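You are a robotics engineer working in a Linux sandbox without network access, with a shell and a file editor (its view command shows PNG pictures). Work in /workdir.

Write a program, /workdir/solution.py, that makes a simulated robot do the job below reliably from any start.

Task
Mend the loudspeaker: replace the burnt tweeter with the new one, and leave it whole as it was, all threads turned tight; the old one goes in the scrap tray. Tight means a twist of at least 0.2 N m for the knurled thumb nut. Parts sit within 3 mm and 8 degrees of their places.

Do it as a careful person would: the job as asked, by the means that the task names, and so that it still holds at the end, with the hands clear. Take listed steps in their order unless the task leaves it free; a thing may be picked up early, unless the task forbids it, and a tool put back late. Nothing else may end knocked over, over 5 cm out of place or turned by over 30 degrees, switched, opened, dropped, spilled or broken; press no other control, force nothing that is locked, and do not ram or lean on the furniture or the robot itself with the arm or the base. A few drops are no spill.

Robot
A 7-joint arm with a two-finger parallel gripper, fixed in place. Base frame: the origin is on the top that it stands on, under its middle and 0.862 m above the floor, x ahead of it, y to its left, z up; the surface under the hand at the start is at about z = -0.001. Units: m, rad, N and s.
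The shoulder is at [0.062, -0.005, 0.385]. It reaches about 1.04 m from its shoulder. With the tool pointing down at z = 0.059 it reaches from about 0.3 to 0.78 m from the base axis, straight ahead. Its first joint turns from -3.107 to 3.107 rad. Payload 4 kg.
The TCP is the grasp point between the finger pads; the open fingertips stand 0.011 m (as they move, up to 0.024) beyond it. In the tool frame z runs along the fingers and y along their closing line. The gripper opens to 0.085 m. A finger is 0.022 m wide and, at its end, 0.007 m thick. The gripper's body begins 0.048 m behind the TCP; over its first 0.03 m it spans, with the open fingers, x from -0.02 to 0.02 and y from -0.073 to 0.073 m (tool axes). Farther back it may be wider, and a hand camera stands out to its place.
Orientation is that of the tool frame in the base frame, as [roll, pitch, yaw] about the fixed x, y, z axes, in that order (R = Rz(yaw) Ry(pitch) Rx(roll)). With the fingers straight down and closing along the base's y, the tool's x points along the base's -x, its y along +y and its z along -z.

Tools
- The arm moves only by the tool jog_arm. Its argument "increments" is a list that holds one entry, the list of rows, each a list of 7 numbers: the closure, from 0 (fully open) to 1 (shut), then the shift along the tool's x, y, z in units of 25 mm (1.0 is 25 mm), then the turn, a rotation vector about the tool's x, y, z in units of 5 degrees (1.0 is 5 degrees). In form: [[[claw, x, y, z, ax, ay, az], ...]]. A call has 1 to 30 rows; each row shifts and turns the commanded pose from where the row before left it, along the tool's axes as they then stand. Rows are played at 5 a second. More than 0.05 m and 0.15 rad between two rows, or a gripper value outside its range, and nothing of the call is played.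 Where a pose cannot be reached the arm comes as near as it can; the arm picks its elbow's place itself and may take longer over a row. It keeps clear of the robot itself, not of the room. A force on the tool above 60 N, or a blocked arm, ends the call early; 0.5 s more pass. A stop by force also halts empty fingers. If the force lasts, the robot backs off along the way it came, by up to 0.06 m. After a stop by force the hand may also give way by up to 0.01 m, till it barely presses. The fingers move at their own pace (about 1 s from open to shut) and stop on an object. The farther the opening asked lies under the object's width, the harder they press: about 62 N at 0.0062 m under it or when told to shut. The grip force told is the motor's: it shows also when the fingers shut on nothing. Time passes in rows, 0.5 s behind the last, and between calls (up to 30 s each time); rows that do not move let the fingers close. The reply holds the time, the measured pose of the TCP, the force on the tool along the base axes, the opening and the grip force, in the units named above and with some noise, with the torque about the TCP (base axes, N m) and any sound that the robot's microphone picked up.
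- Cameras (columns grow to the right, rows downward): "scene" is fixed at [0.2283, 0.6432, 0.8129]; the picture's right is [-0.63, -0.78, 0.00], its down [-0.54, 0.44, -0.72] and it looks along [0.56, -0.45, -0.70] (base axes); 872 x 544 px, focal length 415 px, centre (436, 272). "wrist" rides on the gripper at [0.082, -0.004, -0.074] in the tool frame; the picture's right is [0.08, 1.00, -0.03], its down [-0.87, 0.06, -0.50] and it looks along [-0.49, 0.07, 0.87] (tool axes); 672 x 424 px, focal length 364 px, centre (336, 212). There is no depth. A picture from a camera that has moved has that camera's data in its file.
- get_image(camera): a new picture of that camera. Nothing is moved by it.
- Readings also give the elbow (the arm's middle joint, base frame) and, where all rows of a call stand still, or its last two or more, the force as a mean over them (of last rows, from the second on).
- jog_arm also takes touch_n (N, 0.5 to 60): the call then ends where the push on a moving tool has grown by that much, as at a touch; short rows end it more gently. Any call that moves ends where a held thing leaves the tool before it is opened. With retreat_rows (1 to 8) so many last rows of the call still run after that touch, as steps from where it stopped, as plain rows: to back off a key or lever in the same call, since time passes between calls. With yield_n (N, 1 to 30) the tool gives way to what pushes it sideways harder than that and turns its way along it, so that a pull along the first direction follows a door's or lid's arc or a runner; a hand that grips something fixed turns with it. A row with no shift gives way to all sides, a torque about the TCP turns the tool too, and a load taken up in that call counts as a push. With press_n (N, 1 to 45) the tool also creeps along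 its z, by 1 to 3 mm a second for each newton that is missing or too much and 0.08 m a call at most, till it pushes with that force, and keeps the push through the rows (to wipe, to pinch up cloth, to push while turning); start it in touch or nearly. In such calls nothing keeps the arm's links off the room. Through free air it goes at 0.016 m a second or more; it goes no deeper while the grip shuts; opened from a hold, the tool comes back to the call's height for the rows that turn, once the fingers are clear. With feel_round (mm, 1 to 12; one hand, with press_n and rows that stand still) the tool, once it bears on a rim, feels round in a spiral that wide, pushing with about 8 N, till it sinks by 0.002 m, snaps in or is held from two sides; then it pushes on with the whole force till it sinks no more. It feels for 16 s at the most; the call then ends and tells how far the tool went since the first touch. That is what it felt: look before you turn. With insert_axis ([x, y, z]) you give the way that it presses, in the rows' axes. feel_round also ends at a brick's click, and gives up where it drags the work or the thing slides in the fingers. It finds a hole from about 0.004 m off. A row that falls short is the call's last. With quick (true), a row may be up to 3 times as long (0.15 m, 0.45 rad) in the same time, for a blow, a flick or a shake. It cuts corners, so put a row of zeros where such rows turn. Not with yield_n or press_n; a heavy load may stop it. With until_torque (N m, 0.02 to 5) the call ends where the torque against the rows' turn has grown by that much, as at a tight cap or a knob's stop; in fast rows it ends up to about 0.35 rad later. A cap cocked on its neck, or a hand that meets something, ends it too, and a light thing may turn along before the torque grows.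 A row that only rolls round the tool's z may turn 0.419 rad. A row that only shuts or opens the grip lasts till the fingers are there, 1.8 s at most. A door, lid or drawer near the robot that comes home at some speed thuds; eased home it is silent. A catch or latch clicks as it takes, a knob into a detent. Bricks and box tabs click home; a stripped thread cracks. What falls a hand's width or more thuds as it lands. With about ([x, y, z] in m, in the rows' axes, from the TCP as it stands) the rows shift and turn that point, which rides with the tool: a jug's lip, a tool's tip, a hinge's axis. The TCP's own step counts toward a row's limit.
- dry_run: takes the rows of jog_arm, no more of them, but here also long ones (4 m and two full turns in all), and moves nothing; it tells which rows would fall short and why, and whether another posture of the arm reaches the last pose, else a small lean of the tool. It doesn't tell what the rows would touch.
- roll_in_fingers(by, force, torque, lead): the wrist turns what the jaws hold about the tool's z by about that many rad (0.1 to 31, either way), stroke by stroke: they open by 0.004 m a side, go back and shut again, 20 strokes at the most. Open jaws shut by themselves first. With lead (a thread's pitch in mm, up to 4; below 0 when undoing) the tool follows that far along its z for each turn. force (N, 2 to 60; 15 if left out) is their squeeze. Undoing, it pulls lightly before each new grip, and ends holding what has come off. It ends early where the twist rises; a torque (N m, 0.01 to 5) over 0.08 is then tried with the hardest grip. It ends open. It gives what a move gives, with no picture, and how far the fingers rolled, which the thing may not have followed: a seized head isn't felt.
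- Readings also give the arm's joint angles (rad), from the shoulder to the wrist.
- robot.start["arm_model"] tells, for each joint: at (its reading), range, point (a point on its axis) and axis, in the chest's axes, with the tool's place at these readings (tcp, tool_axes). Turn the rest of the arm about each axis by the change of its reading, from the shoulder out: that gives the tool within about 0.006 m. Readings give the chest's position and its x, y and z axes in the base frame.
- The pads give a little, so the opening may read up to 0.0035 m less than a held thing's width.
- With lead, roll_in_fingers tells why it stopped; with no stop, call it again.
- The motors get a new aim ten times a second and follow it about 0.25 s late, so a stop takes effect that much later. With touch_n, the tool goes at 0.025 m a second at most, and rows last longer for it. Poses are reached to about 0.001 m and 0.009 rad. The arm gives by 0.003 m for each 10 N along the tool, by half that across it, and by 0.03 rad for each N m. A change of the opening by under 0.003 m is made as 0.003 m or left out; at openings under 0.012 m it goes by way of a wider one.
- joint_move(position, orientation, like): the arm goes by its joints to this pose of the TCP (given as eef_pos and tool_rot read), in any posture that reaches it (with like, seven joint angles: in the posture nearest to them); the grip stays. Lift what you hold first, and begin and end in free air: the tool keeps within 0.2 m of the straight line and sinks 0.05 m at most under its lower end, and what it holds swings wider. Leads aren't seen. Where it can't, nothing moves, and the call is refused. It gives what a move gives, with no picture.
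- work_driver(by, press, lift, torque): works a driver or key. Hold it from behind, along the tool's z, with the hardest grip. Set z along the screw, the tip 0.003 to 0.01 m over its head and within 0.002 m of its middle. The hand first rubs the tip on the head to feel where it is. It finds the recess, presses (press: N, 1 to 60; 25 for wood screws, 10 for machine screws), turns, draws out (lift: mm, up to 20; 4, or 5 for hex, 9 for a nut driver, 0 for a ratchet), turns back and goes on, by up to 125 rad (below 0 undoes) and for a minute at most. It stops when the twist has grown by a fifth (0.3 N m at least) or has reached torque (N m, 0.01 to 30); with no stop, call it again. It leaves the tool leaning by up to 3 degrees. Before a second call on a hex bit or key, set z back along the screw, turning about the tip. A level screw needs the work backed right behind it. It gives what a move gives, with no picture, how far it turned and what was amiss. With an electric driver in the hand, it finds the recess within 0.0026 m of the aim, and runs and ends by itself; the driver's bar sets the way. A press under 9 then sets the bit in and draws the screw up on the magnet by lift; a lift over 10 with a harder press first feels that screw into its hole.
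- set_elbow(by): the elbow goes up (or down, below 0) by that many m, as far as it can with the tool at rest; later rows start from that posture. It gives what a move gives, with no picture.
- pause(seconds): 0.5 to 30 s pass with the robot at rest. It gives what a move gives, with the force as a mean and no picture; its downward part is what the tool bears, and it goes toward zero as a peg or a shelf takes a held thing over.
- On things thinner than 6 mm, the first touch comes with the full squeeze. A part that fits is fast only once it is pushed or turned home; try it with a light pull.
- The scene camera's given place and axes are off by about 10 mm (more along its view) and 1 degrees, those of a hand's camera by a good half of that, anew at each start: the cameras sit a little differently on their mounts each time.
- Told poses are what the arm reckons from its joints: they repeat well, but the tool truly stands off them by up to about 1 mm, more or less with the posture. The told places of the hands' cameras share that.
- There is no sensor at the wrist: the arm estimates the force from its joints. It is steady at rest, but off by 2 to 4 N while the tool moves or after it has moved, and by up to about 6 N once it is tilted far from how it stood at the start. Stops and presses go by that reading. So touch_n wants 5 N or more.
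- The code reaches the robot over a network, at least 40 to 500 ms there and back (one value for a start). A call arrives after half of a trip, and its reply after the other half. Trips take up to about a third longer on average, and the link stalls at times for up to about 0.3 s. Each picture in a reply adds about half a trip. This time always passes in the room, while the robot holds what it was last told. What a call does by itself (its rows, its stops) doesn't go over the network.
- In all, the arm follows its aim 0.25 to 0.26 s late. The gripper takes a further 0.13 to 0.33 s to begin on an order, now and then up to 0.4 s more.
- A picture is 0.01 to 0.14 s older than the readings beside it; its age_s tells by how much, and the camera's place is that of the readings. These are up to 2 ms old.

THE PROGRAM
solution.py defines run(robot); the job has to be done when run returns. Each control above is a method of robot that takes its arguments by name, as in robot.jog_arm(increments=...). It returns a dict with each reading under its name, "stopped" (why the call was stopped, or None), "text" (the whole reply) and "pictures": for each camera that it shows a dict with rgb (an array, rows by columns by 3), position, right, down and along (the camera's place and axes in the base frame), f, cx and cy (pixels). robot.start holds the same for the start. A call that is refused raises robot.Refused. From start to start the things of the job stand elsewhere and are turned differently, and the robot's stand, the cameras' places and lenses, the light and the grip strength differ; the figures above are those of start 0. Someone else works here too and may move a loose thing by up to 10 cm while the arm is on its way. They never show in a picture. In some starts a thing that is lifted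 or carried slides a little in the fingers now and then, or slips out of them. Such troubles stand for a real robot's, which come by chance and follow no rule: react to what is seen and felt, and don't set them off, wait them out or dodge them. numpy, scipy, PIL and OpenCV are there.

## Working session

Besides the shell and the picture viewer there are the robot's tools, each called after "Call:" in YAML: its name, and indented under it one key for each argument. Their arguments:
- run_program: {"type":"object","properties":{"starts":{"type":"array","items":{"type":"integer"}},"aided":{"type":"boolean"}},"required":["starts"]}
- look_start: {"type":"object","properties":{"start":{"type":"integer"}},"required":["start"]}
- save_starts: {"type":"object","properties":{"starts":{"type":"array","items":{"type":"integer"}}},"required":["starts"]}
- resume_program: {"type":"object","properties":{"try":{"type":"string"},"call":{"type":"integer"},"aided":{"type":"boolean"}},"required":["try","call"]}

Start 0 reads:
clock: 0.0
eef_pos: [0.534, -0.1035, 0.3579]
tool_rot: [3.141, 0.003, 3.141]
ft_force: [0.5, -0.5, 0.3]
wrist_torque: [0.06, 0.07, -0.01]
gripper_width: 0.0853
gripper_force: 0.0
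joint angles: [0.319, 0.555, 0.895, 1.447, -0.438, 1.344, -2.543]
elbow: [0.2768, 0.0641, 0.74]
chest position: [-0.0, 0.0002, 0.3849]
chest axes: [[1.0, -0.0001, 0.0], [0.0001, 1.0, 0.0], [0.0, 0.0, 1.0]]
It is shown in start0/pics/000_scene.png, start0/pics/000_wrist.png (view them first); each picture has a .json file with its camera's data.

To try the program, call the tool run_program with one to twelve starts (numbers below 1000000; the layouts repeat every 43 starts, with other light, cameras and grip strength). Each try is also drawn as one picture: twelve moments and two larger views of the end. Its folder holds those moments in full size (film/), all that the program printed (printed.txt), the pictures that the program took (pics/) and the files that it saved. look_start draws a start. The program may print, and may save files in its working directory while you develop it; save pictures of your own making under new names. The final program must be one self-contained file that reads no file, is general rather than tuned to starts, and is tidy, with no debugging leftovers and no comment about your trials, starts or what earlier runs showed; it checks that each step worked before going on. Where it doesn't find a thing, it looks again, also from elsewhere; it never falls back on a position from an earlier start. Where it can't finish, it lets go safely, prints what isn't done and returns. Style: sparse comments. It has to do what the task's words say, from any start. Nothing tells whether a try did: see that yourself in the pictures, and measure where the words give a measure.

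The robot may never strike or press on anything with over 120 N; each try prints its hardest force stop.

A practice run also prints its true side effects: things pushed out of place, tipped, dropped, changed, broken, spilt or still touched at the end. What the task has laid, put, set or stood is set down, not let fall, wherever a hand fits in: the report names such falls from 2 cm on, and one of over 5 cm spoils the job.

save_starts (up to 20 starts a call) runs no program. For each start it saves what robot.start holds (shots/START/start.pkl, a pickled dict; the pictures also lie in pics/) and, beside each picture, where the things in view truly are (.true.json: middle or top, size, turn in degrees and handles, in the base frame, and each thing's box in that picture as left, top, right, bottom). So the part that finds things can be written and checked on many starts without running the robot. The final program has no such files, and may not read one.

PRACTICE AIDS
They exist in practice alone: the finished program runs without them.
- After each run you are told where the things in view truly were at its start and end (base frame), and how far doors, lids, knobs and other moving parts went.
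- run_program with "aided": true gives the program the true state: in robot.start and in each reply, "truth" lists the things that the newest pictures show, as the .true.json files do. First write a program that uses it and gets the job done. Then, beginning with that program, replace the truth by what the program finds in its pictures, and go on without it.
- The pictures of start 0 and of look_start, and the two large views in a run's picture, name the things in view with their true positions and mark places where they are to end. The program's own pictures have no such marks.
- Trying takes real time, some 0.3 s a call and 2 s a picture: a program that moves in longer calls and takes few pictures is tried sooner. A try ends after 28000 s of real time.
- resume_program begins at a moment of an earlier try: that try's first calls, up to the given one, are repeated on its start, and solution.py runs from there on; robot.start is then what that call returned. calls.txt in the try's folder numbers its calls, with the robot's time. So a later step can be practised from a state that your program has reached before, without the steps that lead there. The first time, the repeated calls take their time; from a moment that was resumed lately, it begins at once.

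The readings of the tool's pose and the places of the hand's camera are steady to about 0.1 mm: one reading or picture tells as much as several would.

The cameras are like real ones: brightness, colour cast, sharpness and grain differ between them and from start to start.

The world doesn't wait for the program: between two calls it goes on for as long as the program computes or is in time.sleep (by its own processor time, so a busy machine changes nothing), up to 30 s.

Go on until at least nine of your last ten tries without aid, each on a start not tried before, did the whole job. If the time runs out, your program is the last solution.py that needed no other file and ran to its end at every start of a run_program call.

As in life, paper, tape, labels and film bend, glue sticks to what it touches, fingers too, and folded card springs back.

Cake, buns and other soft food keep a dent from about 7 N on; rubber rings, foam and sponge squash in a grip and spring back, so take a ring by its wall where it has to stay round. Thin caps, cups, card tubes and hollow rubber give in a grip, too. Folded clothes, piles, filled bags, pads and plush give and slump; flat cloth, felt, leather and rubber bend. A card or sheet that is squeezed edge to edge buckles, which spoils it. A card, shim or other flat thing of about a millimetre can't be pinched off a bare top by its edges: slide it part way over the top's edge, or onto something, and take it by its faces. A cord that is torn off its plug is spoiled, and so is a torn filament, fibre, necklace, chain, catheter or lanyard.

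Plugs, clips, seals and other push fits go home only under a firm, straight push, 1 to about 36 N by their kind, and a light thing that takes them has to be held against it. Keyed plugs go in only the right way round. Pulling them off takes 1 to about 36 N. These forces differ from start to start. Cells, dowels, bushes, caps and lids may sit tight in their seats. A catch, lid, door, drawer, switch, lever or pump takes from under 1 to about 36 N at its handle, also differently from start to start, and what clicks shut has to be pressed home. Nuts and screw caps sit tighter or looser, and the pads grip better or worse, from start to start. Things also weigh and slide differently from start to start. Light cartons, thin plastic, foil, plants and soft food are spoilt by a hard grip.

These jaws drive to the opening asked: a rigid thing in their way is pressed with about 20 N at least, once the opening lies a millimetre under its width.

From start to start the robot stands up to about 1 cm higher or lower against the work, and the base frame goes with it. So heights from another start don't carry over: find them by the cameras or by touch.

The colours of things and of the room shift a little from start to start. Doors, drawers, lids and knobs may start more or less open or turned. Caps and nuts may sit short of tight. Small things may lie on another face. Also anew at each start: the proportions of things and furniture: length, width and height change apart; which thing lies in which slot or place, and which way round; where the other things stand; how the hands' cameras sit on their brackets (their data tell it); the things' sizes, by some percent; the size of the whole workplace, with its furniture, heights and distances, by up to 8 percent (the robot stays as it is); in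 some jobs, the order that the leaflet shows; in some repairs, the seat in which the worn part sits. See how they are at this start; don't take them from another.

```bash
cd /workdir; ls -laR . | head -50; cat start0/pics/*.json; nproc; free -g; python3 -V; pip list 2>/dev/null
```

```text
.:
total 16
drwxr-xr-x  4 agent agent 4096 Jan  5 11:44 .
drwxr-xr-x 22 root  root  4096 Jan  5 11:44 ..
drwxr-xr-x  2 agent agent 4096 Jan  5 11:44 pics
drwxr-xr-x  3 agent agent 4096 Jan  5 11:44 start0

./pics:
total 8
drwxr-xr-x 2 agent agent 4096 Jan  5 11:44 .
drwxr-xr-x 4 agent agent 4096 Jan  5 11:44 ..

./start0:
total 12
drwxr-xr-x 3 agent agent 4096 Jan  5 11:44 .
drwxr-xr-x 4 agent agent 4096 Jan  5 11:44 ..
drwxr-xr-x 2 agent agent 4096 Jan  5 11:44 pics

./start0/pics:
total 1108
drwxr-xr-x 2 agent agent   4096 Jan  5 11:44 .
drwxr-xr-x 3 agent agent   4096 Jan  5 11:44 ..
-rw-r--r-- 1 agent agent    198 Jan  1  1970 000_scene.json
-rw-r--r-- 1 agent agent 653834 Jan  1  1970 000_scene.png
-rw-r--r-- 1 agent agent    199 Jan  1  1970 000_wrist.json
-rw-r--r-- 1 agent agent 460632 Jan  1  1970 000_wrist.png
{"position": [0.2283, 0.6432, 0.8129], "right": [-0.6312, -0.7756, 0.0], "down": [-0.541, 0.4403, -0.7166], "along": [0.5558, -0.4523, -0.6975], "f": 414.8, "cx": 436.0, "cy": 272.0, "age_s": 0.044}{"position": [0.4522, -0.1093, 0.4307], "right": [-0.0832, 0.9961, 0.0291], "down": [0.8644, 0.0576, 0.4994], "along": [0.4958, 0.0667, -0.8659], "f": 364.0, "cx": 336.0, "cy": 212.0, "age_s": 0.029}2
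               total        used        free      shared  buff/cache   available
Mem:               3           0           3           0           0           3
Swap:              0           0           0
Python 3.13.15
```

View /workdir/start0/pics/000_scene.png

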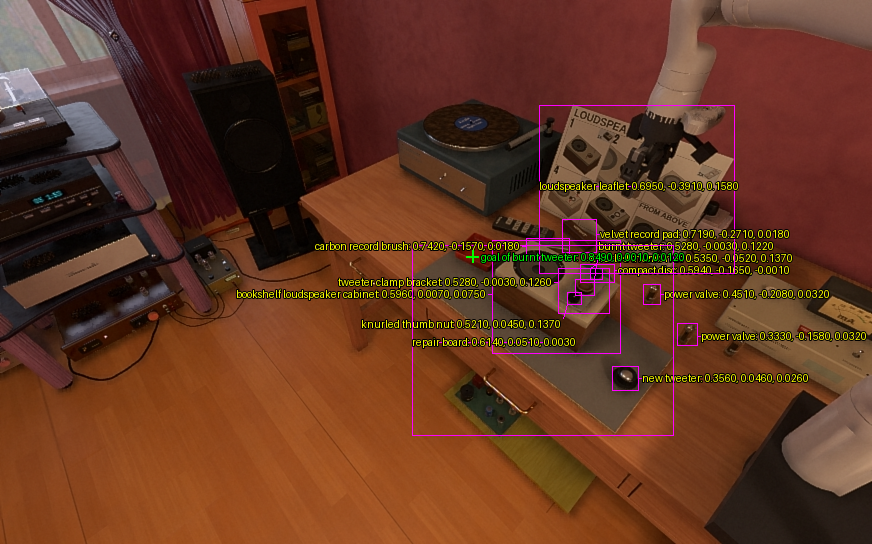

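View /workdir/start0/pics/000_wrist.png

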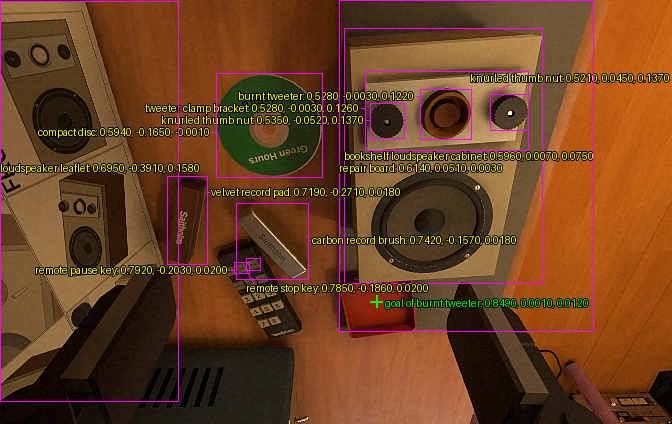

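Call:
save_starts:
  starts: [0,1,2,3,4,5,6,7,8,9,10,11,12,13,14,15,16,17,18,19]

```text
shots/0: start.pkl, pics/000_scene.true.json, pics/000_wrist.true.json
shots/1: start.pkl, pics/000_scene.true.json, pics/000_wrist.true.json
shots/2: start.pkl, pics/000_scene.true.json, pics/000_wrist.true.json
shots/3: start.pkl, pics/000_scene.true.json, pics/000_wrist.true.json
shots/4: start.pkl, pics/000_scene.true.json, pics/000_wrist.true.json
shots/5: start.pkl, pics/000_scene.true.json, pics/000_wrist.true.json
shots/6: start.pkl, pics/000_scene.true.json, pics/000_wrist.true.json
shots/7: start.pkl, pics/000_scene.true.json, pics/000_wrist.true.json
shots/8: start.pkl, pics/000_scene.true.json, pics/000_wrist.true.json
shots/9: start.pkl, pics/000_scene.true.json, pics/000_wrist.true.json
shots/10: start.pkl, pics/000_scene.true.json, pics/000_wrist.true.json
shots/11: start.pkl, pics/000_scene.true.json, pics/000_wrist.true.json
shots/12: start.pkl, pics/000_scene.true.json, pics/000_wrist.true.json
shots/13: start.pkl, pics/000_scene.true.json, pics/000_wrist.true.json
shots/14: start.pkl, pics/000_scene.true.json, pics/000_wrist.true.json
shots/15: start.pkl, pics/000_scene.true.json, pics/000_wrist.true.json
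shots/16: start.pkl, pics/000_scene.true.json, pics/000_wrist.true.json
shots/17: start.pkl, pics/000_scene.true.json, pics/000_wrist.true.json
shots/18: start.pkl, pics/000_scene.true.json, pics/000_wrist.true.json
shots/19: start.pkl, pics/000_scene.true.json, pics/000_wrist.true.json
```

```bash
cd /workdir; ls -R shots | head -30; cat shots/0/pics/*.true.json; python3 -c "
import pickle
d=pickle.load(open('shots/0/start.pkl','rb'))
for k,v in d.items():
    if k!='pictures': print(k,':',v)
import cv2,scipy,numpy;print(cv2.__version__,scipy.__version__,numpy.__version__)
"
```

```text
shots:
0
1
10
11
12
13
14
15
16
17
18
19
2
3
4
5
6
7
8
9

shots/0:
pics
start.pkl

shots/0/pics:
000_scene.json
000_scene.png
000_scene.true.json
{"time_s": 0.0, "things": [{"name": "bookshelf loudspeaker cabinet", "centre": [0.596, 0.007, 0.075], "size": [0.241, 0.151, 0.134], "yaw": -172.0, "tilt": 0, "foot_top_z": [0.008, 0.142], "box": [492, 240, 620, 353]}, {"name": "new tweeter", "centre": [0.356, 0.046, 0.026], "size": [0.052, 0.052, 0.036], "yaw": -67.0, "tilt": 0, "foot_top_z": [0.008, 0.044], "box": [612, 366, 638, 390]}, {"name": "tweeter clamp bracket", "centre": [0.528, -0.003, 0.126], "size": [0.056, 0.129, 0.008], "yaw": -172.0, "tilt": 0, "foot_top_z": [0.122, 0.13], "box": [558, 268, 609, 313]}, {"name": "knurled thumb nut", "centre": [0.521, 0.045, 0.137], "size": [0.026, 0.026, 0.014], "yaw": -22.0, "tilt": 0, "foot_top_z": [0.13, 0.144], "box": [567, 292, 581, 304]}, {"name": "knurled thumb nut", "centre": [0.535, -0.052, 0.137], "size": [0.026, 0.026, 0.014], "yaw": -158.0, "tilt": 0, "foot_top_z": [0.13, 0.144], "box": [590, 268, 602, 279]}, {"name": "burnt tweeter", "centre": [0.528, -0.003, 0.122], "size": [0.052, 0.052, 0.036], "yaw": -172.0, "tilt": 0, "foot_top_z":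 [0.104, 0.14], "box": [575, 279, 594, 295]}, {"name": "scrap tray", "top": [0.849, 0.001, 0.012], "size": [0.095, 0.104], "yaw": -75.0}, {"name": "power valve", "centre": [0.451, -0.208, 0.032], "size": [0.023, 0.023, 0.067], "yaw": -113.0, "tilt": 0, "foot_top_z": [-0.001, 0.065], "box": [643, 284, 660, 304]}, {"name": "compact disc", "centre": [0.594, -0.165, -0.001], "size": [0.126, 0.124, 0.001], "yaw": -72.0, "tilt": 0, "foot_top_z": [-0.001, 0.0], "box": [580, 264, 614, 282]}, {"name": "power valve", "centre": [0.333, -0.158, 0.032], "size": [0.023, 0.023, 0.067], "yaw": -85.0, "tilt": 0, "foot_top_z": [-0.001, 0.065], "box": [677, 323, 697, 345]}, {"name": "repair board", "centre": [0.614, 0.051, 0.003], "size": [0.609, 0.257, 0.01], "yaw": -175.0, "tilt": 0, "foot_top_z": [-0.001, 0.008], "box": [412, 245, 673, 435]}, {"name": "carbon record brush", "centre": [0.742, -0.157, 0.018], "size": [0.118, 0.03, 0.039], "yaw": 39.0, "tilt": 0, "foot_top_z": [-0.001, 0.037], "box": [526, 238, 569, 256]}, {"name": "loudspeaker leaflet", "centre": [0.695, -0.391, 0.158], "size": [0.43, 0.124, 0.318], "yaw": -175.0, "tilt": 0, "foot_top_z": [-0.001, 0.317], "box": [539, 105, 734, 273]}, {"name": "velvet record pad", "centre": [0.719, -0.271, 0.018], "size": [0.118, 0.03, 0.039], "yaw": -14.0, "tilt": 0, "foot_top_z": [-0.001, 0.037], "box": [562, 219, 596, 252]}, {"name": "remote stop key", "centre": [0.785, -0.186, 0.02], "handles": [[0.785, -0.186, 0.022]], "moves": "slides", "axis": [0.0, 0.0, -1.0], "now": -0.0, "shut_open": [0.0, 0.002]}, {"name": "remote pause key", "centre": [0.792, -0.203, 0.02], "handles": [[0.792, -0.203, 0.022]], "moves": "slides", "axis": [0.0, 0.0, -1.0], "now": -0.0, "shut_open": [0.0, 0.002]}]}{"time_s": 0.0, "things": [{"name": "bookshelf loudspeaker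 cabinet", "centre": [0.596, 0.007, 0.075], "size": [0.241, 0.151, 0.134], "yaw": -172.0, "tilt": 0, "foot_top_z": [0.008, 0.142], "box": [344, 28, 542, 283]}, {"name": "new tweeter", "centre": [0.356, 0.046, 0.026], "size": [0.052, 0.052, 0.036], "yaw": -67.0, "tilt": 0, "foot_top_z": [0.008, 0.044]}, {"name": "tweeter clamp bracket", "centre": [0.528, -0.003, 0.126], "size": [0.056, 0.129, 0.008], "yaw": -172.0, "tilt": 0, "foot_top_z": [0.122, 0.13], "box": [365, 71, 528, 150]}, {"name": "knurled thumb nut", "centre": [0.521, 0.045, 0.137], "size": [0.026, 0.026, 0.014], "yaw": -22.0, "tilt": 0, "foot_top_z": [0.13, 0.144], "box": [490, 94, 528, 130]}, {"name": "knurled thumb nut", "centre": [0.535, -0.052, 0.137], "size": [0.026, 0.026, 0.014], "yaw": -158.0, "tilt": 0, "foot_top_z": [0.13, 0.144], "box": [370, 103, 404, 138]}, {"name": "burnt tweeter", "centre": [0.528, -0.003, 0.122], "size": [0.052, 0.052, 0.036], "yaw": -172.0, "tilt": 0, "foot_top_z": [0.104, 0.14], "box": [420, 89, 471, 139]}, {"name": "scrap tray", "top": [0.849, 0.001, 0.012], "size": [0.095, 0.104], "yaw": -75.0}, {"name": "power valve", "centre": [0.451, -0.208, 0.032], "size": [0.023, 0.023, 0.067], "yaw": -113.0, "tilt": 0, "foot_top_z": [-0.001, 0.065]}, {"name": "compact disc", "centre": [0.594, -0.165, -0.001], "size": [0.126, 0.124, 0.001], "yaw": -72.0, "tilt": 0, "foot_top_z": [-0.001, 0.0], "box": [216, 73, 322, 177]}, {"name": "power valve", "centre": [0.333, -0.158, 0.032], "size": [0.023, 0.023, 0.067], "yaw": -85.0, "tilt": 0, "foot_top_z": [-0.001, 0.065]}, {"name": "repair board", "centre": [0.614, 0.051, 0.003], "size": [0.609, 0.257, 0.01], "yaw": -175.0, "tilt": 0, "foot_top_z": [-0.001, 0.008], "box": [339, 0, 593, 331]}, {"name": "carbon record brush", "centre": [0.742,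 -0.157, 0.018], "size": [0.118, 0.03, 0.039], "yaw": 39.0, "tilt": 0, "foot_top_z": [-0.001, 0.037], "box": [236, 203, 308, 279]}, {"name": "loudspeaker leaflet", "centre": [0.695, -0.391, 0.158], "size": [0.43, 0.124, 0.318], "yaw": -175.0, "tilt": 0, "foot_top_z": [-0.001, 0.317], "box": [0, 1, 178, 401]}, {"name": "velvet record pad", "centre": [0.719, -0.271, 0.018], "size": [0.118, 0.03, 0.039], "yaw": -14.0, "tilt": 0, "foot_top_z": [-0.001, 0.037], "box": [167, 176, 207, 264]}, {"name": "remote stop key", "centre": [0.785, -0.186, 0.02], "handles": [[0.785, -0.186, 0.022]], "moves": "slides", "axis": [0.0, 0.0, -1.0], "now": -0.0, "shut_open": [0.0, 0.002], "box": [246, 258, 260, 270]}, {"name": "remote pause key", "centre": [0.792, -0.203, 0.02], "handles": [[0.792, -0.203, 0.022]], "moves": "slides", "axis": [0.0, 0.0, -1.0], "now": -0.0, "shut_open": [0.0, 0.002], "box": [234, 262, 249, 273]}]}stopped : None
text : clock: 0.0
eef_pos: [0.534, -0.1035, 0.3579]
tool_rot: [3.141, 0.003, 3.141]
ft_force: [0.5, -0.5, 0.3]
wrist_torque: [0.06, 0.07, -0.01]
gripper_width: 0.0853
gripper_force: 0.0
joint angles: [0.319, 0.555, 0.895, 1.447, -0.438, 1.344, -2.543]
elbow: [0.2768, 0.0641, 0.74]
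chest position: [-0.0, 0.0002, 0.3849]
chest axes: [[1.0, -0.0001, 0.0], [0.0001, 1.0, 0.0], [0.0, 0.0, 1.0]]
clock : 0.0
eef_pos : [0.534, -0.1035, 0.3579]
tool_rot : [3.141, 0.003, 3.141]
ft_force : [0.5, -0.5, 0.3]
wrist_torque : [0.06, 0.07, -0.01]
gripper_width : 0.0853
gripper_force : 0.0
joint angles : [0.319, 0.555, 0.895, 1.447, -0.438, 1.344, -2.543]
elbow : [0.2768, 0.0641, 0.74]
chest position : [-0.0, 0.0002, 0.3849]
chest axes : [[1.0, -0.0001, 0.0], [0.0001, 1.0, 0.0], [0.0, 0.0, 1.0]]
arm_model : {'at': [0.32009, 0.55519, 0.89605, 1.4474, -0.43773, 1.34443, -2.54207], 'range': [[-3.05433, 3.05433], [-2.19911, 2.19911], [-3.05433, 3.05433], [0.03491, 2.53073], [-3.05433, 3.05433], [-2.04204, 2.04204], [-3.05433, 3.05433]], 'point': [[0.06, 0.0, -0.1283], [0.0617, -0.0051, 0.0], [0.1689, 0.0237, 0.1788], [0.277, 0.0637, 0.355], [0.4476, -0.0457, 0.3061], [0.533, -0.1037, 0.2825], [0.5336, -0.1036, 0.1151]], 'axis': [[0.0, 0.0, 1.0], [-0.3146, 0.9492, 0.0], [-0.5003, -0.1658, -0.8498], [0.4334, 0.8017, -0.4116], [-0.8055, 0.5494, 0.2221], [0.5639, 0.8259, 0.0018], [-0.003, -0.0002, 1.0]], 'slides': [False, False, False, False, False, False, False], 'tcp': [0.5341, -0.1035, -0.027], 'tool_axes': [[-1.0, -0.0005, -0.003], [-0.0005, 1.0, 0.0002], [0.003, 0.0002, -1.0]]}
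4.12.0 1.16.1 2.3.5
```

```bash
cd /workdir; ls shots/0/pics; cat > summ.py <<'E'
import json,sys,pickle,glob,os
for s in sorted(int(os.path.basename(p)) for p in glob.glob('shots/*')):
    d=pickle.load(open(f'shots/{s}/start.pkl','rb'))
    t=json.load(open(f'shots/{s}/pics/000_scene.true.json'))['things']
    print('==',s,d['eef_pos'],d['tool_rot'],d['pictures']['scene']['position'],d['pictures']['scene']['f'],d['pictures']['wrist']['f'])
    for o in t:
        if any(k in o['name'] for k in ['cabinet','tweeter','nut','tray','board','leaflet']):
            print('   ',o['name'][:22].ljust(22),o.get('centre',o.get('top')),o.get('size'),o.get('yaw'),o.get('tilt'),o.get('foot_top_z'))
E
python3 summ.py
```

```text
000_scene.json
000_scene.png
000_scene.true.json
000_wrist.json
000_wrist.png
000_wrist.true.json
== 0 [0.534, -0.1035, 0.3579] [3.141, 0.003, 3.141] [0.2283 0.6432 0.8129] 414.8 364.0
    bookshelf loudspeaker  [0.596, 0.007, 0.075] [0.241, 0.151, 0.134] -172.0 0 [0.008, 0.142]
    new tweeter            [0.356, 0.046, 0.026] [0.052, 0.052, 0.036] -67.0 0 [0.008, 0.044]
    tweeter clamp bracket  [0.528, -0.003, 0.126] [0.056, 0.129, 0.008] -172.0 0 [0.122, 0.13]
    knurled thumb nut      [0.521, 0.045, 0.137] [0.026, 0.026, 0.014] -22.0 0 [0.13, 0.144]
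    knurled thumb nut      [0.535, -0.052, 0.137] [0.026, 0.026, 0.014] -158.0 0 [0.13, 0.144]
    burnt tweeter          [0.528, -0.003, 0.122] [0.052, 0.052, 0.036] -172.0 0 [0.104, 0.14]
    scrap tray             [0.849, 0.001, 0.012] [0.095, 0.104] -75.0 None None
    repair board           [0.614, 0.051, 0.003] [0.609, 0.257, 0.01] -175.0 0 [-0.001, 0.008]
    loudspeaker leaflet    [0.695, -0.391, 0.158] [0.43, 0.124, 0.318] -175.0 0 [-0.001, 0.317]
== 1 [0.3182, -0.3317, 0.4254] [3.141, 0.0, -3.141] [ 0.4001 -0.4912  0.6448] 449.3 371.6
    bookshelf loudspeaker  [0.64, -0.186, 0.07] [0.246, 0.154, 0.131] 167.0 0 [0.004, 0.136]
    new tweeter            [0.455, -0.143, 0.022] [0.053, 0.053, 0.036] 71.0 0 [0.004, 0.04]
    tweeter clamp bracket  [0.572, -0.17, 0.12] [0.057, 0.131, 0.008] 167.0 0 [0.116, 0.124]
    knurled thumb nut      [0.583, -0.121, 0.131] [0.027, 0.027, 0.014] -178.0 0 [0.125, 0.138]
    knurled thumb nut      [0.561, -0.22, 0.131] [0.027, 0.027, 0.014] 161.0 0 [0.124, 0.138]
    burnt tweeter          [0.572, -0.17, 0.116] [0.053, 0.053, 0.036] 167.0 0 [0.098, 0.134]
    scrap tray             [0.857, -0.237, 0.008] [0.085, 0.092] -20.0 None None
== 2 [0.4355, -0.3248, 0.3788] [-3.14, 0.0, 3.142] [0.4065 0.6415 0.8003] 386.7 391.8
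    bookshelf loudspeaker  [0.625, -0.129, 0.06] [0.218, 0.136, 0.12] 179.0 0 [0.0, 0.12]
    new tweeter            [0.364, -0.174, 0.016] [0.047, 0.047, 0.033] 136.0 0 [0.0, 0.032]
    tweeter clamp bracket  [0.563, -0.127, 0.106] [0.051, 0.116, 0.007] 179.0 0 [0.102, 0.109]
    knurled thumb nut      [0.565, -0.083, 0.117] [0.024, 0.024, 0.013] 148.0 0 [0.111, 0.123]
    knurled thumb nut      [0.562, -0.172, 0.116] [0.024, 0.024, 0.013] 141.0 0 [0.11, 0.123]
    burnt tweeter          [0.563, -0.127, 0.102] [0.047, 0.047, 0.033] 179.0 0 [0.086, 0.118]
    scrap tray             [0.816, -0.284, 0.004] [0.087, 0.093] -19.0 None None
    loudspeaker leaflet    [0.565, -0.568, 0.134] [0.385, 0.111, 0.285] 167.0 0 [-0.008, 0.277]
== 3 [0.2103, -0.4088, 0.3756] [-3.141, 0.0, 3.14] [ 0.0548 -0.4989  0.6355] 403.4 407.5
    bookshelf loudspeaker  [0.036, -0.588, 0.064] [0.237, 0.148, 0.128] -80.0 0 [0.0, 0.128]
    new tweeter            [0.101, -0.818, 0.017] [0.051, 0.051, 0.035] 44.0 0 [0.0, 0.034]
    tweeter clamp bracket  [0.048, -0.654, 0.112] [0.055, 0.126, 0.008] -80.0 0 [0.108, 0.116]
    knurled thumb nut      [0.0, -0.663, 0.124] [0.026, 0.026, 0.013] -165.0 0 [0.117, 0.131]
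    knurled thumb nut      [0.095, -0.645, 0.123] [0.026, 0.026, 0.013] 93.0 0 [0.116, 0.13]
    burnt tweeter          [0.048, -0.654, 0.108] [0.051, 0.051, 0.035] -80.0 0 [0.091, 0.126]
    scrap tray             [0.076, -0.37, 0.003] [0.079, 0.097] 110.0 None None
== 4 [0.4747, 0.1728, 0.3655] [3.142, 0.002, 3.14] [ 0.218  -0.4882  0.8031] 331.0 347.4
    bookshelf loudspeaker  [0.745, -0.016, 0.062] [0.212, 0.132, 0.12] 179.0 0 [0.002, 0.122]
    new tweeter            [0.503, -0.082, 0.018] [0.046, 0.046, 0.033] 81.0 0 [0.002, 0.034]
    tweeter clamp bracket  [0.685, -0.015, 0.108] [0.049, 0.113, 0.007] 179.0 0 [0.104, 0.111]
    knurled thumb nut      [0.686, 0.028, 0.117] [0.023, 0.023, 0.013] 179.0 0 [0.111, 0.124]
    knurled thumb nut      [0.684, -0.058, 0.118] [0.023, 0.023, 0.013] 179.0 0 [0.111, 0.124]
    burnt tweeter          [0.685, -0.015, 0.104] [0.046, 0.046, 0.033] 179.0 0 [0.088, 0.12]
    scrap tray             [0.947, -0.087, 0.006] [0.082, 0.097] -131.0 None None
== 5 [0.4565, 0.126, 0.3714] [-3.141, 0.002, 3.14] [0.0527 0.6416 0.8054] 405.5 351.7
    bookshelf loudspeaker  [0.394, 0.526, 0.069] [0.219, 0.137, 0.132] -136.0 0 [0.003, 0.136]
    new tweeter            [0.287, 0.37, 0.021] [0.047, 0.047, 0.036] 133.0 0 [0.003, 0.039]
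    tweeter clamp bracket  [0.349, 0.483, 0.12] [0.051, 0.117, 0.008] -136.0 1 [0.115, 0.124]
    knurled thumb nut      [0.318, 0.515, 0.13] [0.024, 0.024, 0.014] -136.0 0 [0.123, 0.137]
    knurled thumb nut      [0.38, 0.451, 0.131] [0.024, 0.024, 0.014] 156.0 0 [0.124, 0.138]
    burnt tweeter          [0.349, 0.483, 0.116] [0.047, 0.047, 0.036] -136.0 0 [0.098, 0.134]
    scrap tray             [0.601, 0.642, 0.007] [0.087, 0.088] 122.0 None None
    loudspeaker leaflet    [0.748, 0.3, 0.133] [0.372, 0.108, 0.275] -129.0 0 [-0.005, 0.271]
== 6 [0.387, 0.1741, 0.3722] [3.141, 0.0, 3.141] [ 0.2184 -0.4919  0.8087] 368.3 409.9
    bookshelf loudspeaker  [0.544, -0.05, 0.07] [0.272, 0.17, 0.14] 166.0 0 [0.0, 0.141]
    new tweeter            [0.294, -0.031, 0.019] [0.059, 0.059, 0.038] 69.0 0 [0.0, 0.038]
    tweeter clamp bracket  [0.469, -0.031, 0.124] [0.064, 0.145, 0.008] 166.0 0 [0.119, 0.128]
    knurled thumb nut      [0.483, 0.023, 0.135] [0.029, 0.029, 0.015] 166.0 0 [0.128, 0.143]
    knurled thumb nut      [0.455, -0.085, 0.135] [0.029, 0.029, 0.015] 166.0 0 [0.128, 0.143]
    burnt tweeter          [0.469, -0.031, 0.12] [0.059, 0.059, 0.038] 166.0 0 [0.101, 0.139]
    scrap tray             [0.775, -0.162, 0.005] [0.096, 0.099] 2.0 None None
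== 7 [0.539, 0.0734, 0.3732] [3.142, 0.002, -3.14] [0.2207 0.6389 0.6381] 343.0 378.6
    bookshelf loudspeaker  [0.664, 0.105, 0.063] [0.243, 0.152, 0.126] -171.0 0 [0.0, 0.126]
    new tweeter            [0.399, -0.024, 0.017] [0.053, 0.053, 0.034] -125.0 0 [0.0, 0.034]
    tweeter clamp bracket  [0.596, 0.094, 0.111] [0.057, 0.13, 0.008] -171.0 0 [0.107, 0.114]
    knurled thumb nut      [0.588, 0.143, 0.122] [0.026, 0.026, 0.013] -111.0 0 [0.115, 0.128]
    knurled thumb nut      [0.604, 0.045, 0.122] [0.026, 0.026, 0.013] -164.0 0 [0.115, 0.128]
    burnt tweeter          [0.596, 0.094, 0.107] [0.053, 0.053, 0.034] -171.0 0 [0.09, 0.124]
    scrap tray             [0.883, 0.063, 0.004] [0.081, 0.095] -101.0 None None
    repair board           [0.666, 0.099, -0.004] [0.56, 0.233, 0.009] -176.0 0 [-0.009, 0.0]
== 8 [0.4938, -0.2346, 0.3249] [-3.141, 0.0, -3.138] [0.0614 0.6479 0.7978] 356.0 376.4
    bookshelf loudspeaker  [0.623, 0.035, 0.062] [0.235, 0.147, 0.124] 180.0 0 [0.001, 0.124]
    new tweeter            [0.409, 0.021, 0.017] [0.051, 0.051, 0.033] 48.0 0 [0.001, 0.034]
    tweeter clamp bracket  [0.556, 0.035, 0.109] [0.055, 0.125, 0.007] 180.0 0 [0.105, 0.113]
    knurled thumb nut      [0.557, 0.083, 0.119] [0.025, 0.025, 0.013] 180.0 0 [0.113, 0.126]
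    knurled thumb nut      [0.556, -0.013, 0.119] [0.025, 0.025, 0.013] 180.0 0 [0.113, 0.126]
    burnt tweeter          [0.556, 0.035, 0.105] [0.051, 0.051, 0.033] 180.0 0 [0.089, 0.122]
    loudspeaker leaflet    [0.642, -0.358, 0.129] [0.368, 0.106, 0.272] 179.0 0 [-0.007, 0.265]
== 9 [0.4845, 0.2458, 0.3778] [-3.141, 0.0, -3.141] [0.2168 0.6405 0.6432] 333.2 375.9
    bookshelf loudspeaker  [0.591, 0.003, 0.069] [0.217, 0.136, 0.126] -177.0 0 [0.006, 0.132]
    new tweeter            [0.349, 0.009, 0.023] [0.047, 0.047, 0.034] -68.0 0 [0.006, 0.04]
    tweeter clamp bracket  [0.53, 0.0, 0.117] [0.051, 0.116, 0.008] -177.0 0 [0.113, 0.121]
    knurled thumb nut      [0.527, 0.044, 0.127] [0.024, 0.024, 0.013] -177.0 0 [0.121, 0.134]
    knurled thumb nut      [0.532, -0.044, 0.127] [0.024, 0.024, 0.013] -177.0 0 [0.121, 0.134]
    burnt tweeter          [0.53, 0.0, 0.113] [0.047, 0.047, 0.034] -177.0 0 [0.096, 0.13]
    scrap tray             [0.833, -0.033, 0.01] [0.089, 0.094] -9.0 None None
== 10 [0.1441, 0.4027, 0.3739] [-3.142, 0.0, -3.14] [0.4014 0.4956 0.8086] 398.6 427.0
    bookshelf loudspeaker  [0.32, 0.414, 0.074] [0.243, 0.152, 0.135] -153.0 0 [0.007, 0.141]
    new tweeter            [0.142, 0.273, 0.025] [0.053, 0.053, 0.036] -167.0 0 [0.007, 0.043]
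    tweeter clamp bracket  [0.258, 0.382, 0.125] [0.057, 0.129, 0.008] -153.0 1 [0.121, 0.13]
    knurled thumb nut      [0.236, 0.426, 0.136] [0.026, 0.026, 0.014] -153.0 0 [0.129, 0.143]
    knurled thumb nut      [0.281, 0.338, 0.137] [0.026, 0.026, 0.014] 174.0 0 [0.13, 0.144]
    burnt tweeter          [0.258, 0.382, 0.121] [0.053, 0.053, 0.036] -153.0 0 [0.103, 0.14]
    scrap tray             [0.523, 0.552, 0.011] [0.093, 0.1] -136.0 None None
    repair board           [0.336, 0.416, 0.002] [0.604, 0.26, 0.009] -137.0 0 [-0.003, 0.007]
== 11 [0.1837, -0.4216, 0.4042] [3.141, 0.0, -3.142] [ 0.3929 -0.6486  0.648 ] 304.3 374.7
    bookshelf loudspeaker  [0.325, -0.411, 0.071] [0.274, 0.171, 0.138] 142.0 0 [0.002, 0.14]
    new tweeter            [0.162, -0.226, 0.021] [0.059, 0.059, 0.037] 23.0 0 [0.002, 0.039]
    tweeter clamp bracket  [0.264, -0.363, 0.123] [0.064, 0.146, 0.008] 142.0 0 [0.119, 0.127]
    knurled thumb nut      [0.299, -0.319, 0.135] [0.03, 0.03, 0.015] 142.0 0 [0.127, 0.142]
    knurled thumb nut      [0.229, -0.407, 0.134] [0.03, 0.03, 0.015] 142.0 0 [0.127, 0.142]
    burnt tweeter          [0.264, -0.363, 0.119] [0.059, 0.059, 0.037] 142.0 0 [0.1, 0.138]
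    scrap tray             [0.479, -0.558, 0.006] [0.09, 0.11] -35.0 None None
    repair board           [0.345, -0.387, -0.003] [0.592, 0.26, 0.009] 137.0 0 [-0.007, 0.002]
== 12 [0.3198, -0.3304, 0.3724] [-3.142, 0.0, 3.141] [ 0.4041 -0.4901  0.6358] 451.9 355.1
    bookshelf loudspeaker  [0.609, -0.046, 0.063] [0.231, 0.144, 0.119] -178.0 0 [0.004, 0.123]
    new tweeter            [0.34, -0.097, 0.02] [0.05, 0.05, 0.032] -146.0 0 [0.004, 0.036]
    tweeter clamp bracket  [0.544, -0.049, 0.109] [0.054, 0.123, 0.007] -178.0 0 [0.105, 0.112]
    knurled thumb nut      [0.542, -0.002, 0.119] [0.025, 0.025, 0.013] 120.0 0 [0.113, 0.125]
    knurled thumb nut      [0.546, -0.096, 0.119] [0.025, 0.025, 0.013] -177.0 0 [0.113, 0.125]
    burnt tweeter          [0.544, -0.049, 0.105] [0.05, 0.05, 0.032] -178.0 0 [0.089, 0.121]
    scrap tray             [0.801, -0.094, 0.008] [0.085, 0.098] 175.0 None None
    loudspeaker leaflet    [0.62, -0.458, 0.135] [0.379, 0.109, 0.28] 177.0 0 [-0.005, 0.275]
== 13 [0.4232, 0.1873, 0.312] [-3.141, 0.002, 3.141] [0.4041 0.6442 0.7974] 352.2 396.6
    bookshelf loudspeaker  [0.645, -0.039, 0.066] [0.231, 0.145, 0.124] 173.0 0 [0.004, 0.128]
    new tweeter            [0.439, 0.044, 0.021] [0.05, 0.05, 0.033] -126.0 0 [0.004, 0.038]
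    tweeter clamp bracket  [0.58, -0.03, 0.113] [0.054, 0.123, 0.007] 173.0 0 [0.109, 0.117]
    knurled thumb nut      [0.586, 0.017, 0.123] [0.025, 0.025, 0.013] 173.0 0 [0.117, 0.13]
    knurled thumb nut      [0.574, -0.077, 0.124] [0.025, 0.025, 0.013] -21.0 0 [0.117, 0.13]
    burnt tweeter          [0.58, -0.03, 0.109] [0.05, 0.05, 0.033] 173.0 0 [0.093, 0.126]
    repair board           [0.63, -0.014, 0.0] [0.534, 0.232, 0.009] 179.0 0 [-0.004, 0.004]
== 14 [0.5327, -0.1074, 0.3883] [3.141, 0.0, -3.141] [0.401  0.4892 0.8001] 352.0 368.3
    bookshelf loudspeaker  [0.616, 0.145, 0.066] [0.227, 0.142, 0.122] -177.0 0 [0.005, 0.127]
    new tweeter            [0.391, 0.003, 0.021] [0.049, 0.049, 0.033] -166.0 0 [0.005, 0.038]
    tweeter clamp bracket  [0.552, 0.142, 0.112] [0.053, 0.121, 0.007] -177.0 0 [0.108, 0.116]
    knurled thumb nut      [0.55, 0.188, 0.122] [0.025, 0.025, 0.013] -177.0 0 [0.115, 0.128]
    knurled thumb nut      [0.555, 0.095, 0.122] [0.025, 0.025, 0.013] 3.0 0 [0.116, 0.129]
    burnt tweeter          [0.552, 0.142, 0.108] [0.049, 0.049, 0.033] -177.0 0 [0.092, 0.125]
    scrap tray             [0.851, 0.113, 0.009] [0.082, 0.096] -41.0 None None
    loudspeaker leaflet    [0.761, -0.271, 0.139] [0.384, 0.111, 0.284] -170.0 0 [-0.003, 0.281]
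== 15 [0.4597, -0.1608, 0.3375] [3.14, 0.0, -3.141] [0.4002 0.6377 0.642 ] 386.0 350.3
    bookshelf loudspeaker  [0.601, -0.088, 0.064] [0.244, 0.153, 0.129] -180.0 0 [0.0, 0.128]
    new tweeter            [0.354, -0.054, 0.017] [0.053, 0.053, 0.035] 115.0 0 [0.0, 0.034]
    tweeter clamp bracket  [0.531, -0.089, 0.113] [0.057, 0.13, 0.008] -180.0 0 [0.109, 0.117]
    knurled thumb nut      [0.531, -0.039, 0.123] [0.026, 0.026, 0.014] -180.0 0 [0.117, 0.13]
    knurled thumb nut      [0.532, -0.139, 0.123] [0.026, 0.026, 0.014] -180.0 0 [0.117, 0.13]
    burnt tweeter          [0.531, -0.089, 0.109] [0.053, 0.053, 0.035] -180.0 0 [0.092, 0.126]
    scrap tray             [0.825, -0.124, 0.004] [0.089, 0.101] 101.0 None None
    repair board           [0.617, -0.059, -0.005] [0.598, 0.251, 0.009] 175.0 0 [-0.01, 0.0]
    loudspeaker leaflet    [0.587, -0.501, 0.145] [0.419, 0.121, 0.31] 174.0 0 [-0.01, 0.3]
== 16 [0.5068, -0.1105, 0.4334] [3.141, 0.0, 3.141] [0.4008 0.4885 0.6576] 411.5 353.3
    bookshelf loudspeaker  [0.52, 0.115, 0.076] [0.255, 0.16, 0.141] -161.0 0 [0.005, 0.147]
    new tweeter            [0.334, 0.099, 0.024] [0.055, 0.055, 0.038] 107.0 0 [0.005, 0.044]
    tweeter clamp bracket  [0.452, 0.091, 0.13] [0.06, 0.136, 0.009] -161.0 1 [0.125, 0.135]
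    knurled thumb nut      [0.435, 0.141, 0.141] [0.028, 0.028, 0.015] -161.0 0 [0.134, 0.149]
    knurled thumb nut      [0.469, 0.042, 0.142] [0.028, 0.028, 0.015] -122.0 0 [0.135, 0.15]
    burnt tweeter          [0.452, 0.091, 0.126] [0.055, 0.055, 0.038] -161.0 0 [0.106, 0.145]
    scrap tray             [0.76, 0.115, 0.009] [0.086, 0.099] 7.0 None None
    loudspeaker leaflet    [0.627, -0.291, 0.149] [0.413, 0.119, 0.305] -173.0 0 [-0.004, 0.301]
== 17 [0.5411, 0.054, 0.3371] [3.142, 0.002, 3.141] [0.0502 0.4922 0.8126] 448.5 374.1
    bookshelf loudspeaker  [0.397, 0.336, 0.075] [0.225, 0.141, 0.139] -139.0 0 [0.006, 0.144]
    new tweeter            [0.254, 0.171, 0.025] [0.049, 0.049, 0.038] -19.0 0 [0.006, 0.043]
    tweeter clamp bracket  [0.348, 0.294, 0.128] [0.052, 0.12, 0.008] -139.0 1 [0.123, 0.133]
    knurled thumb nut      [0.318, 0.329, 0.14] [0.024, 0.024, 0.015] -128.0 0 [0.133, 0.147]
    knurled thumb nut      [0.378, 0.259, 0.139] [0.024, 0.024, 0.015] -139.0 0 [0.132, 0.146]
    burnt tweeter          [0.348, 0.294, 0.124] [0.049, 0.049, 0.038] -139.0 0 [0.105, 0.142]
    scrap tray             [0.615, 0.412, 0.01] [0.083, 0.099] 118.0 None None
    loudspeaker leaflet    [0.679, 0.01, 0.141] [0.389, 0.112, 0.288] -147.0 0 [-0.003, 0.285]
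== 18 [0.5409, -0.0511, 0.354] [-3.141, 0.0, 3.141] [0.3982 0.6395 0.6399] 367.7 359.9
    bookshelf loudspeaker  [0.665, -0.028, 0.065] [0.229, 0.143, 0.125] -174.0 0 [0.002, 0.127]
    new tweeter            [0.496, 0.042, 0.019] [0.05, 0.05, 0.034] -40.0 0 [0.002, 0.036]
    tweeter clamp bracket  [0.6, -0.035, 0.112] [0.053, 0.122, 0.008] -174.0 0 [0.109, 0.116]
    knurled thumb nut      [0.595, 0.012, 0.124] [0.025, 0.025, 0.013] -59.0 0 [0.117, 0.13]
    knurled thumb nut      [0.605, -0.081, 0.124] [0.025, 0.025, 0.013] 29.0 0 [0.117, 0.13]
    burnt tweeter          [0.6, -0.035, 0.109] [0.05, 0.05, 0.034] -174.0 0 [0.092, 0.126]
    scrap tray             [0.869, -0.057, 0.006] [0.083, 0.094] 6.0 None None
    repair board           [0.663, -0.008, -0.002] [0.537, 0.231, 0.008] -178.0 0 [-0.006, 0.002]
== 19 [0.2727, -0.4151, 0.3573] [3.141, 0.0, -3.14] [ 0.3979 -0.494   0.6367] 374.5 430.8
    bookshelf loudspeaker  [0.659, -0.172, 0.066] [0.224, 0.14, 0.12] 160.0 0 [0.006, 0.126]
    new tweeter            [0.476, -0.074, 0.022] [0.048, 0.048, 0.033] -98.0 0 [0.006, 0.039]
    tweeter clamp bracket  [0.599, -0.15, 0.112] [0.052, 0.119, 0.007] 160.0 0 [0.108, 0.115]
    knurled thumb nut      [0.615, -0.107, 0.123] [0.024, 0.024, 0.013] -125.0 0 [0.117, 0.13]
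    knurled thumb nut      [0.583, -0.192, 0.122] [0.024, 0.024, 0.013] 33.0 0 [0.116, 0.128]
    burnt tweeter          [0.599, -0.15, 0.108] [0.048, 0.048, 0.033] 160.0 0 [0.092, 0.124]
    scrap tray             [0.823, -0.257, 0.01] [0.082, 0.103] -15.0 None None
    loudspeaker leaflet    [0.576, -0.581, 0.142] [0.388, 0.112, 0.287] 167.0 0 [-0.002, 0.285]
```

View /workdir/shots/0/pics/000_wrist.png

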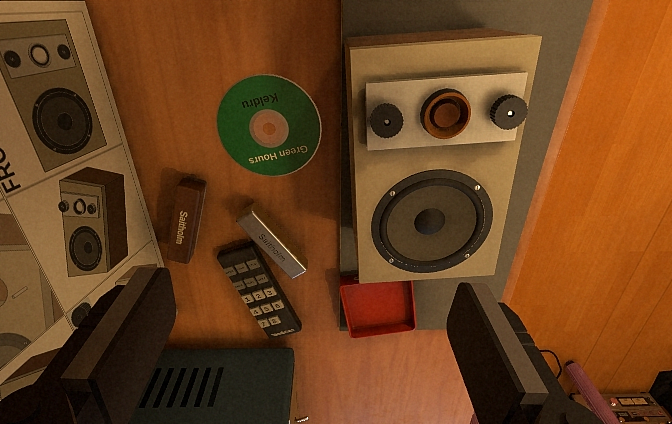

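View /workdir/shots/0/pics/000_scene.png

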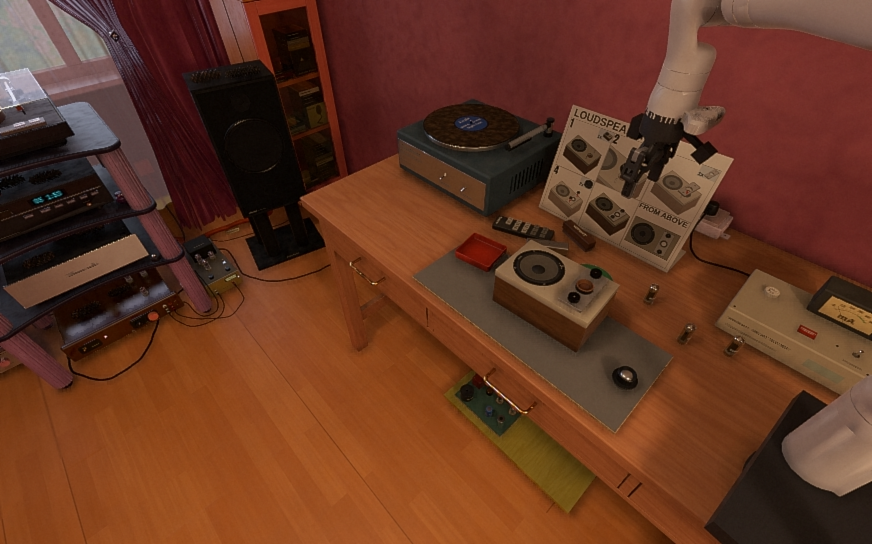

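Call:
save_starts:
  starts: [20,21,22,23,24,25,26,27,28,29,30,31,32,33,34,35,36,37,38,39]

```text
shots/20: start.pkl, pics/000_scene.true.json, pics/000_wrist.true.json
shots/21: start.pkl, pics/000_scene.true.json, pics/000_wrist.true.json
shots/22: start.pkl, pics/000_scene.true.json, pics/000_wrist.true.json
shots/23: start.pkl, pics/000_scene.true.json, pics/000_wrist.true.json
shots/24: start.pkl, pics/000_scene.true.json, pics/000_wrist.true.json
shots/25: start.pkl, pics/000_scene.true.json, pics/000_wrist.true.json
shots/26: start.pkl, pics/000_scene.true.json, pics/000_wrist.true.json
shots/27: start.pkl, pics/000_scene.true.json, pics/000_wrist.true.json
shots/28: start.pkl, pics/000_scene.true.json, pics/000_wrist.true.json
shots/29: start.pkl, pics/000_scene.true.json, pics/000_wrist.true.json
shots/30: start.pkl, pics/000_scene.true.json, pics/000_wrist.true.json
shots/31: start.pkl, pics/000_scene.true.json, pics/000_wrist.true.json
shots/32: start.pkl, pics/000_scene.true.json, pics/000_wrist.true.json
shots/33: start.pkl, pics/000_scene.true.json, pics/000_wrist.true.json
shots/34: start.pkl, pics/000_scene.true.json, pics/000_wrist.true.json
shots/35: start.pkl, pics/000_scene.true.json, pics/000_wrist.true.json
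shots/36: start.pkl, pics/000_scene.true.json, pics/000_wrist.true.json
shots/37: start.pkl, pics/000_scene.true.json, pics/000_wrist.true.json
shots/38: start.pkl, pics/000_scene.true.json, pics/000_wrist.true.json
shots/39: start.pkl, pics/000_scene.true.json, pics/000_wrist.true.json
```

Call:
save_starts:
  starts: [40,41,42]

```text
shots/40: start.pkl, pics/000_scene.true.json, pics/000_wrist.true.json
shots/41: start.pkl, pics/000_scene.true.json, pics/000_wrist.true.json
shots/42: start.pkl, pics/000_scene.true.json, pics/000_wrist.true.json
```

```bash
cd /workdir; mkdir -p view; cat > mont.py <<'E'
import sys,cv2,numpy as np
def mont(files,out,cols,scale=1.0,labels=None):
    ims=[]
    for i,f in enumerate(files):
        im=cv2.imread(f) if isinstance(f,str) else f
        im=cv2.resize(im,None,fx=scale,fy=scale,interpolation=cv2.INTER_AREA if scale<1 else cv2.INTER_CUBIC)
        if labels: cv2.putText(im,str(labels[i]),(4,18),0,0.6,(0,255,255),2)
        ims.append(im)
    h=max(i.shape[0] for i in ims);w=max(i.shape[1] for i in ims)
    rows=(len(ims)+cols-1)//cols
    M=np.zeros((rows*h,cols*w,3),np.uint8)
    for k,im in enumerate(ims):
        M[k//cols*h:k//cols*h+im.shape[0],k%cols*w:k%cols*w+im.shape[1]]=im
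    cv2.imwrite(out,M)
E
python3 -c "
from mont import *
for a in (1,13):
    S=list(range(a,a+12))
    mont([f'shots/{s}/pics/000_scene.png' for s in S],f'view/sc{a}.png',3,0.75,S)
    mont([f'shots/{s}/pics/000_wrist.png' for s in S],f'view/wr{a}.png',3,0.9,S)
"
```

```text
(no output)
```

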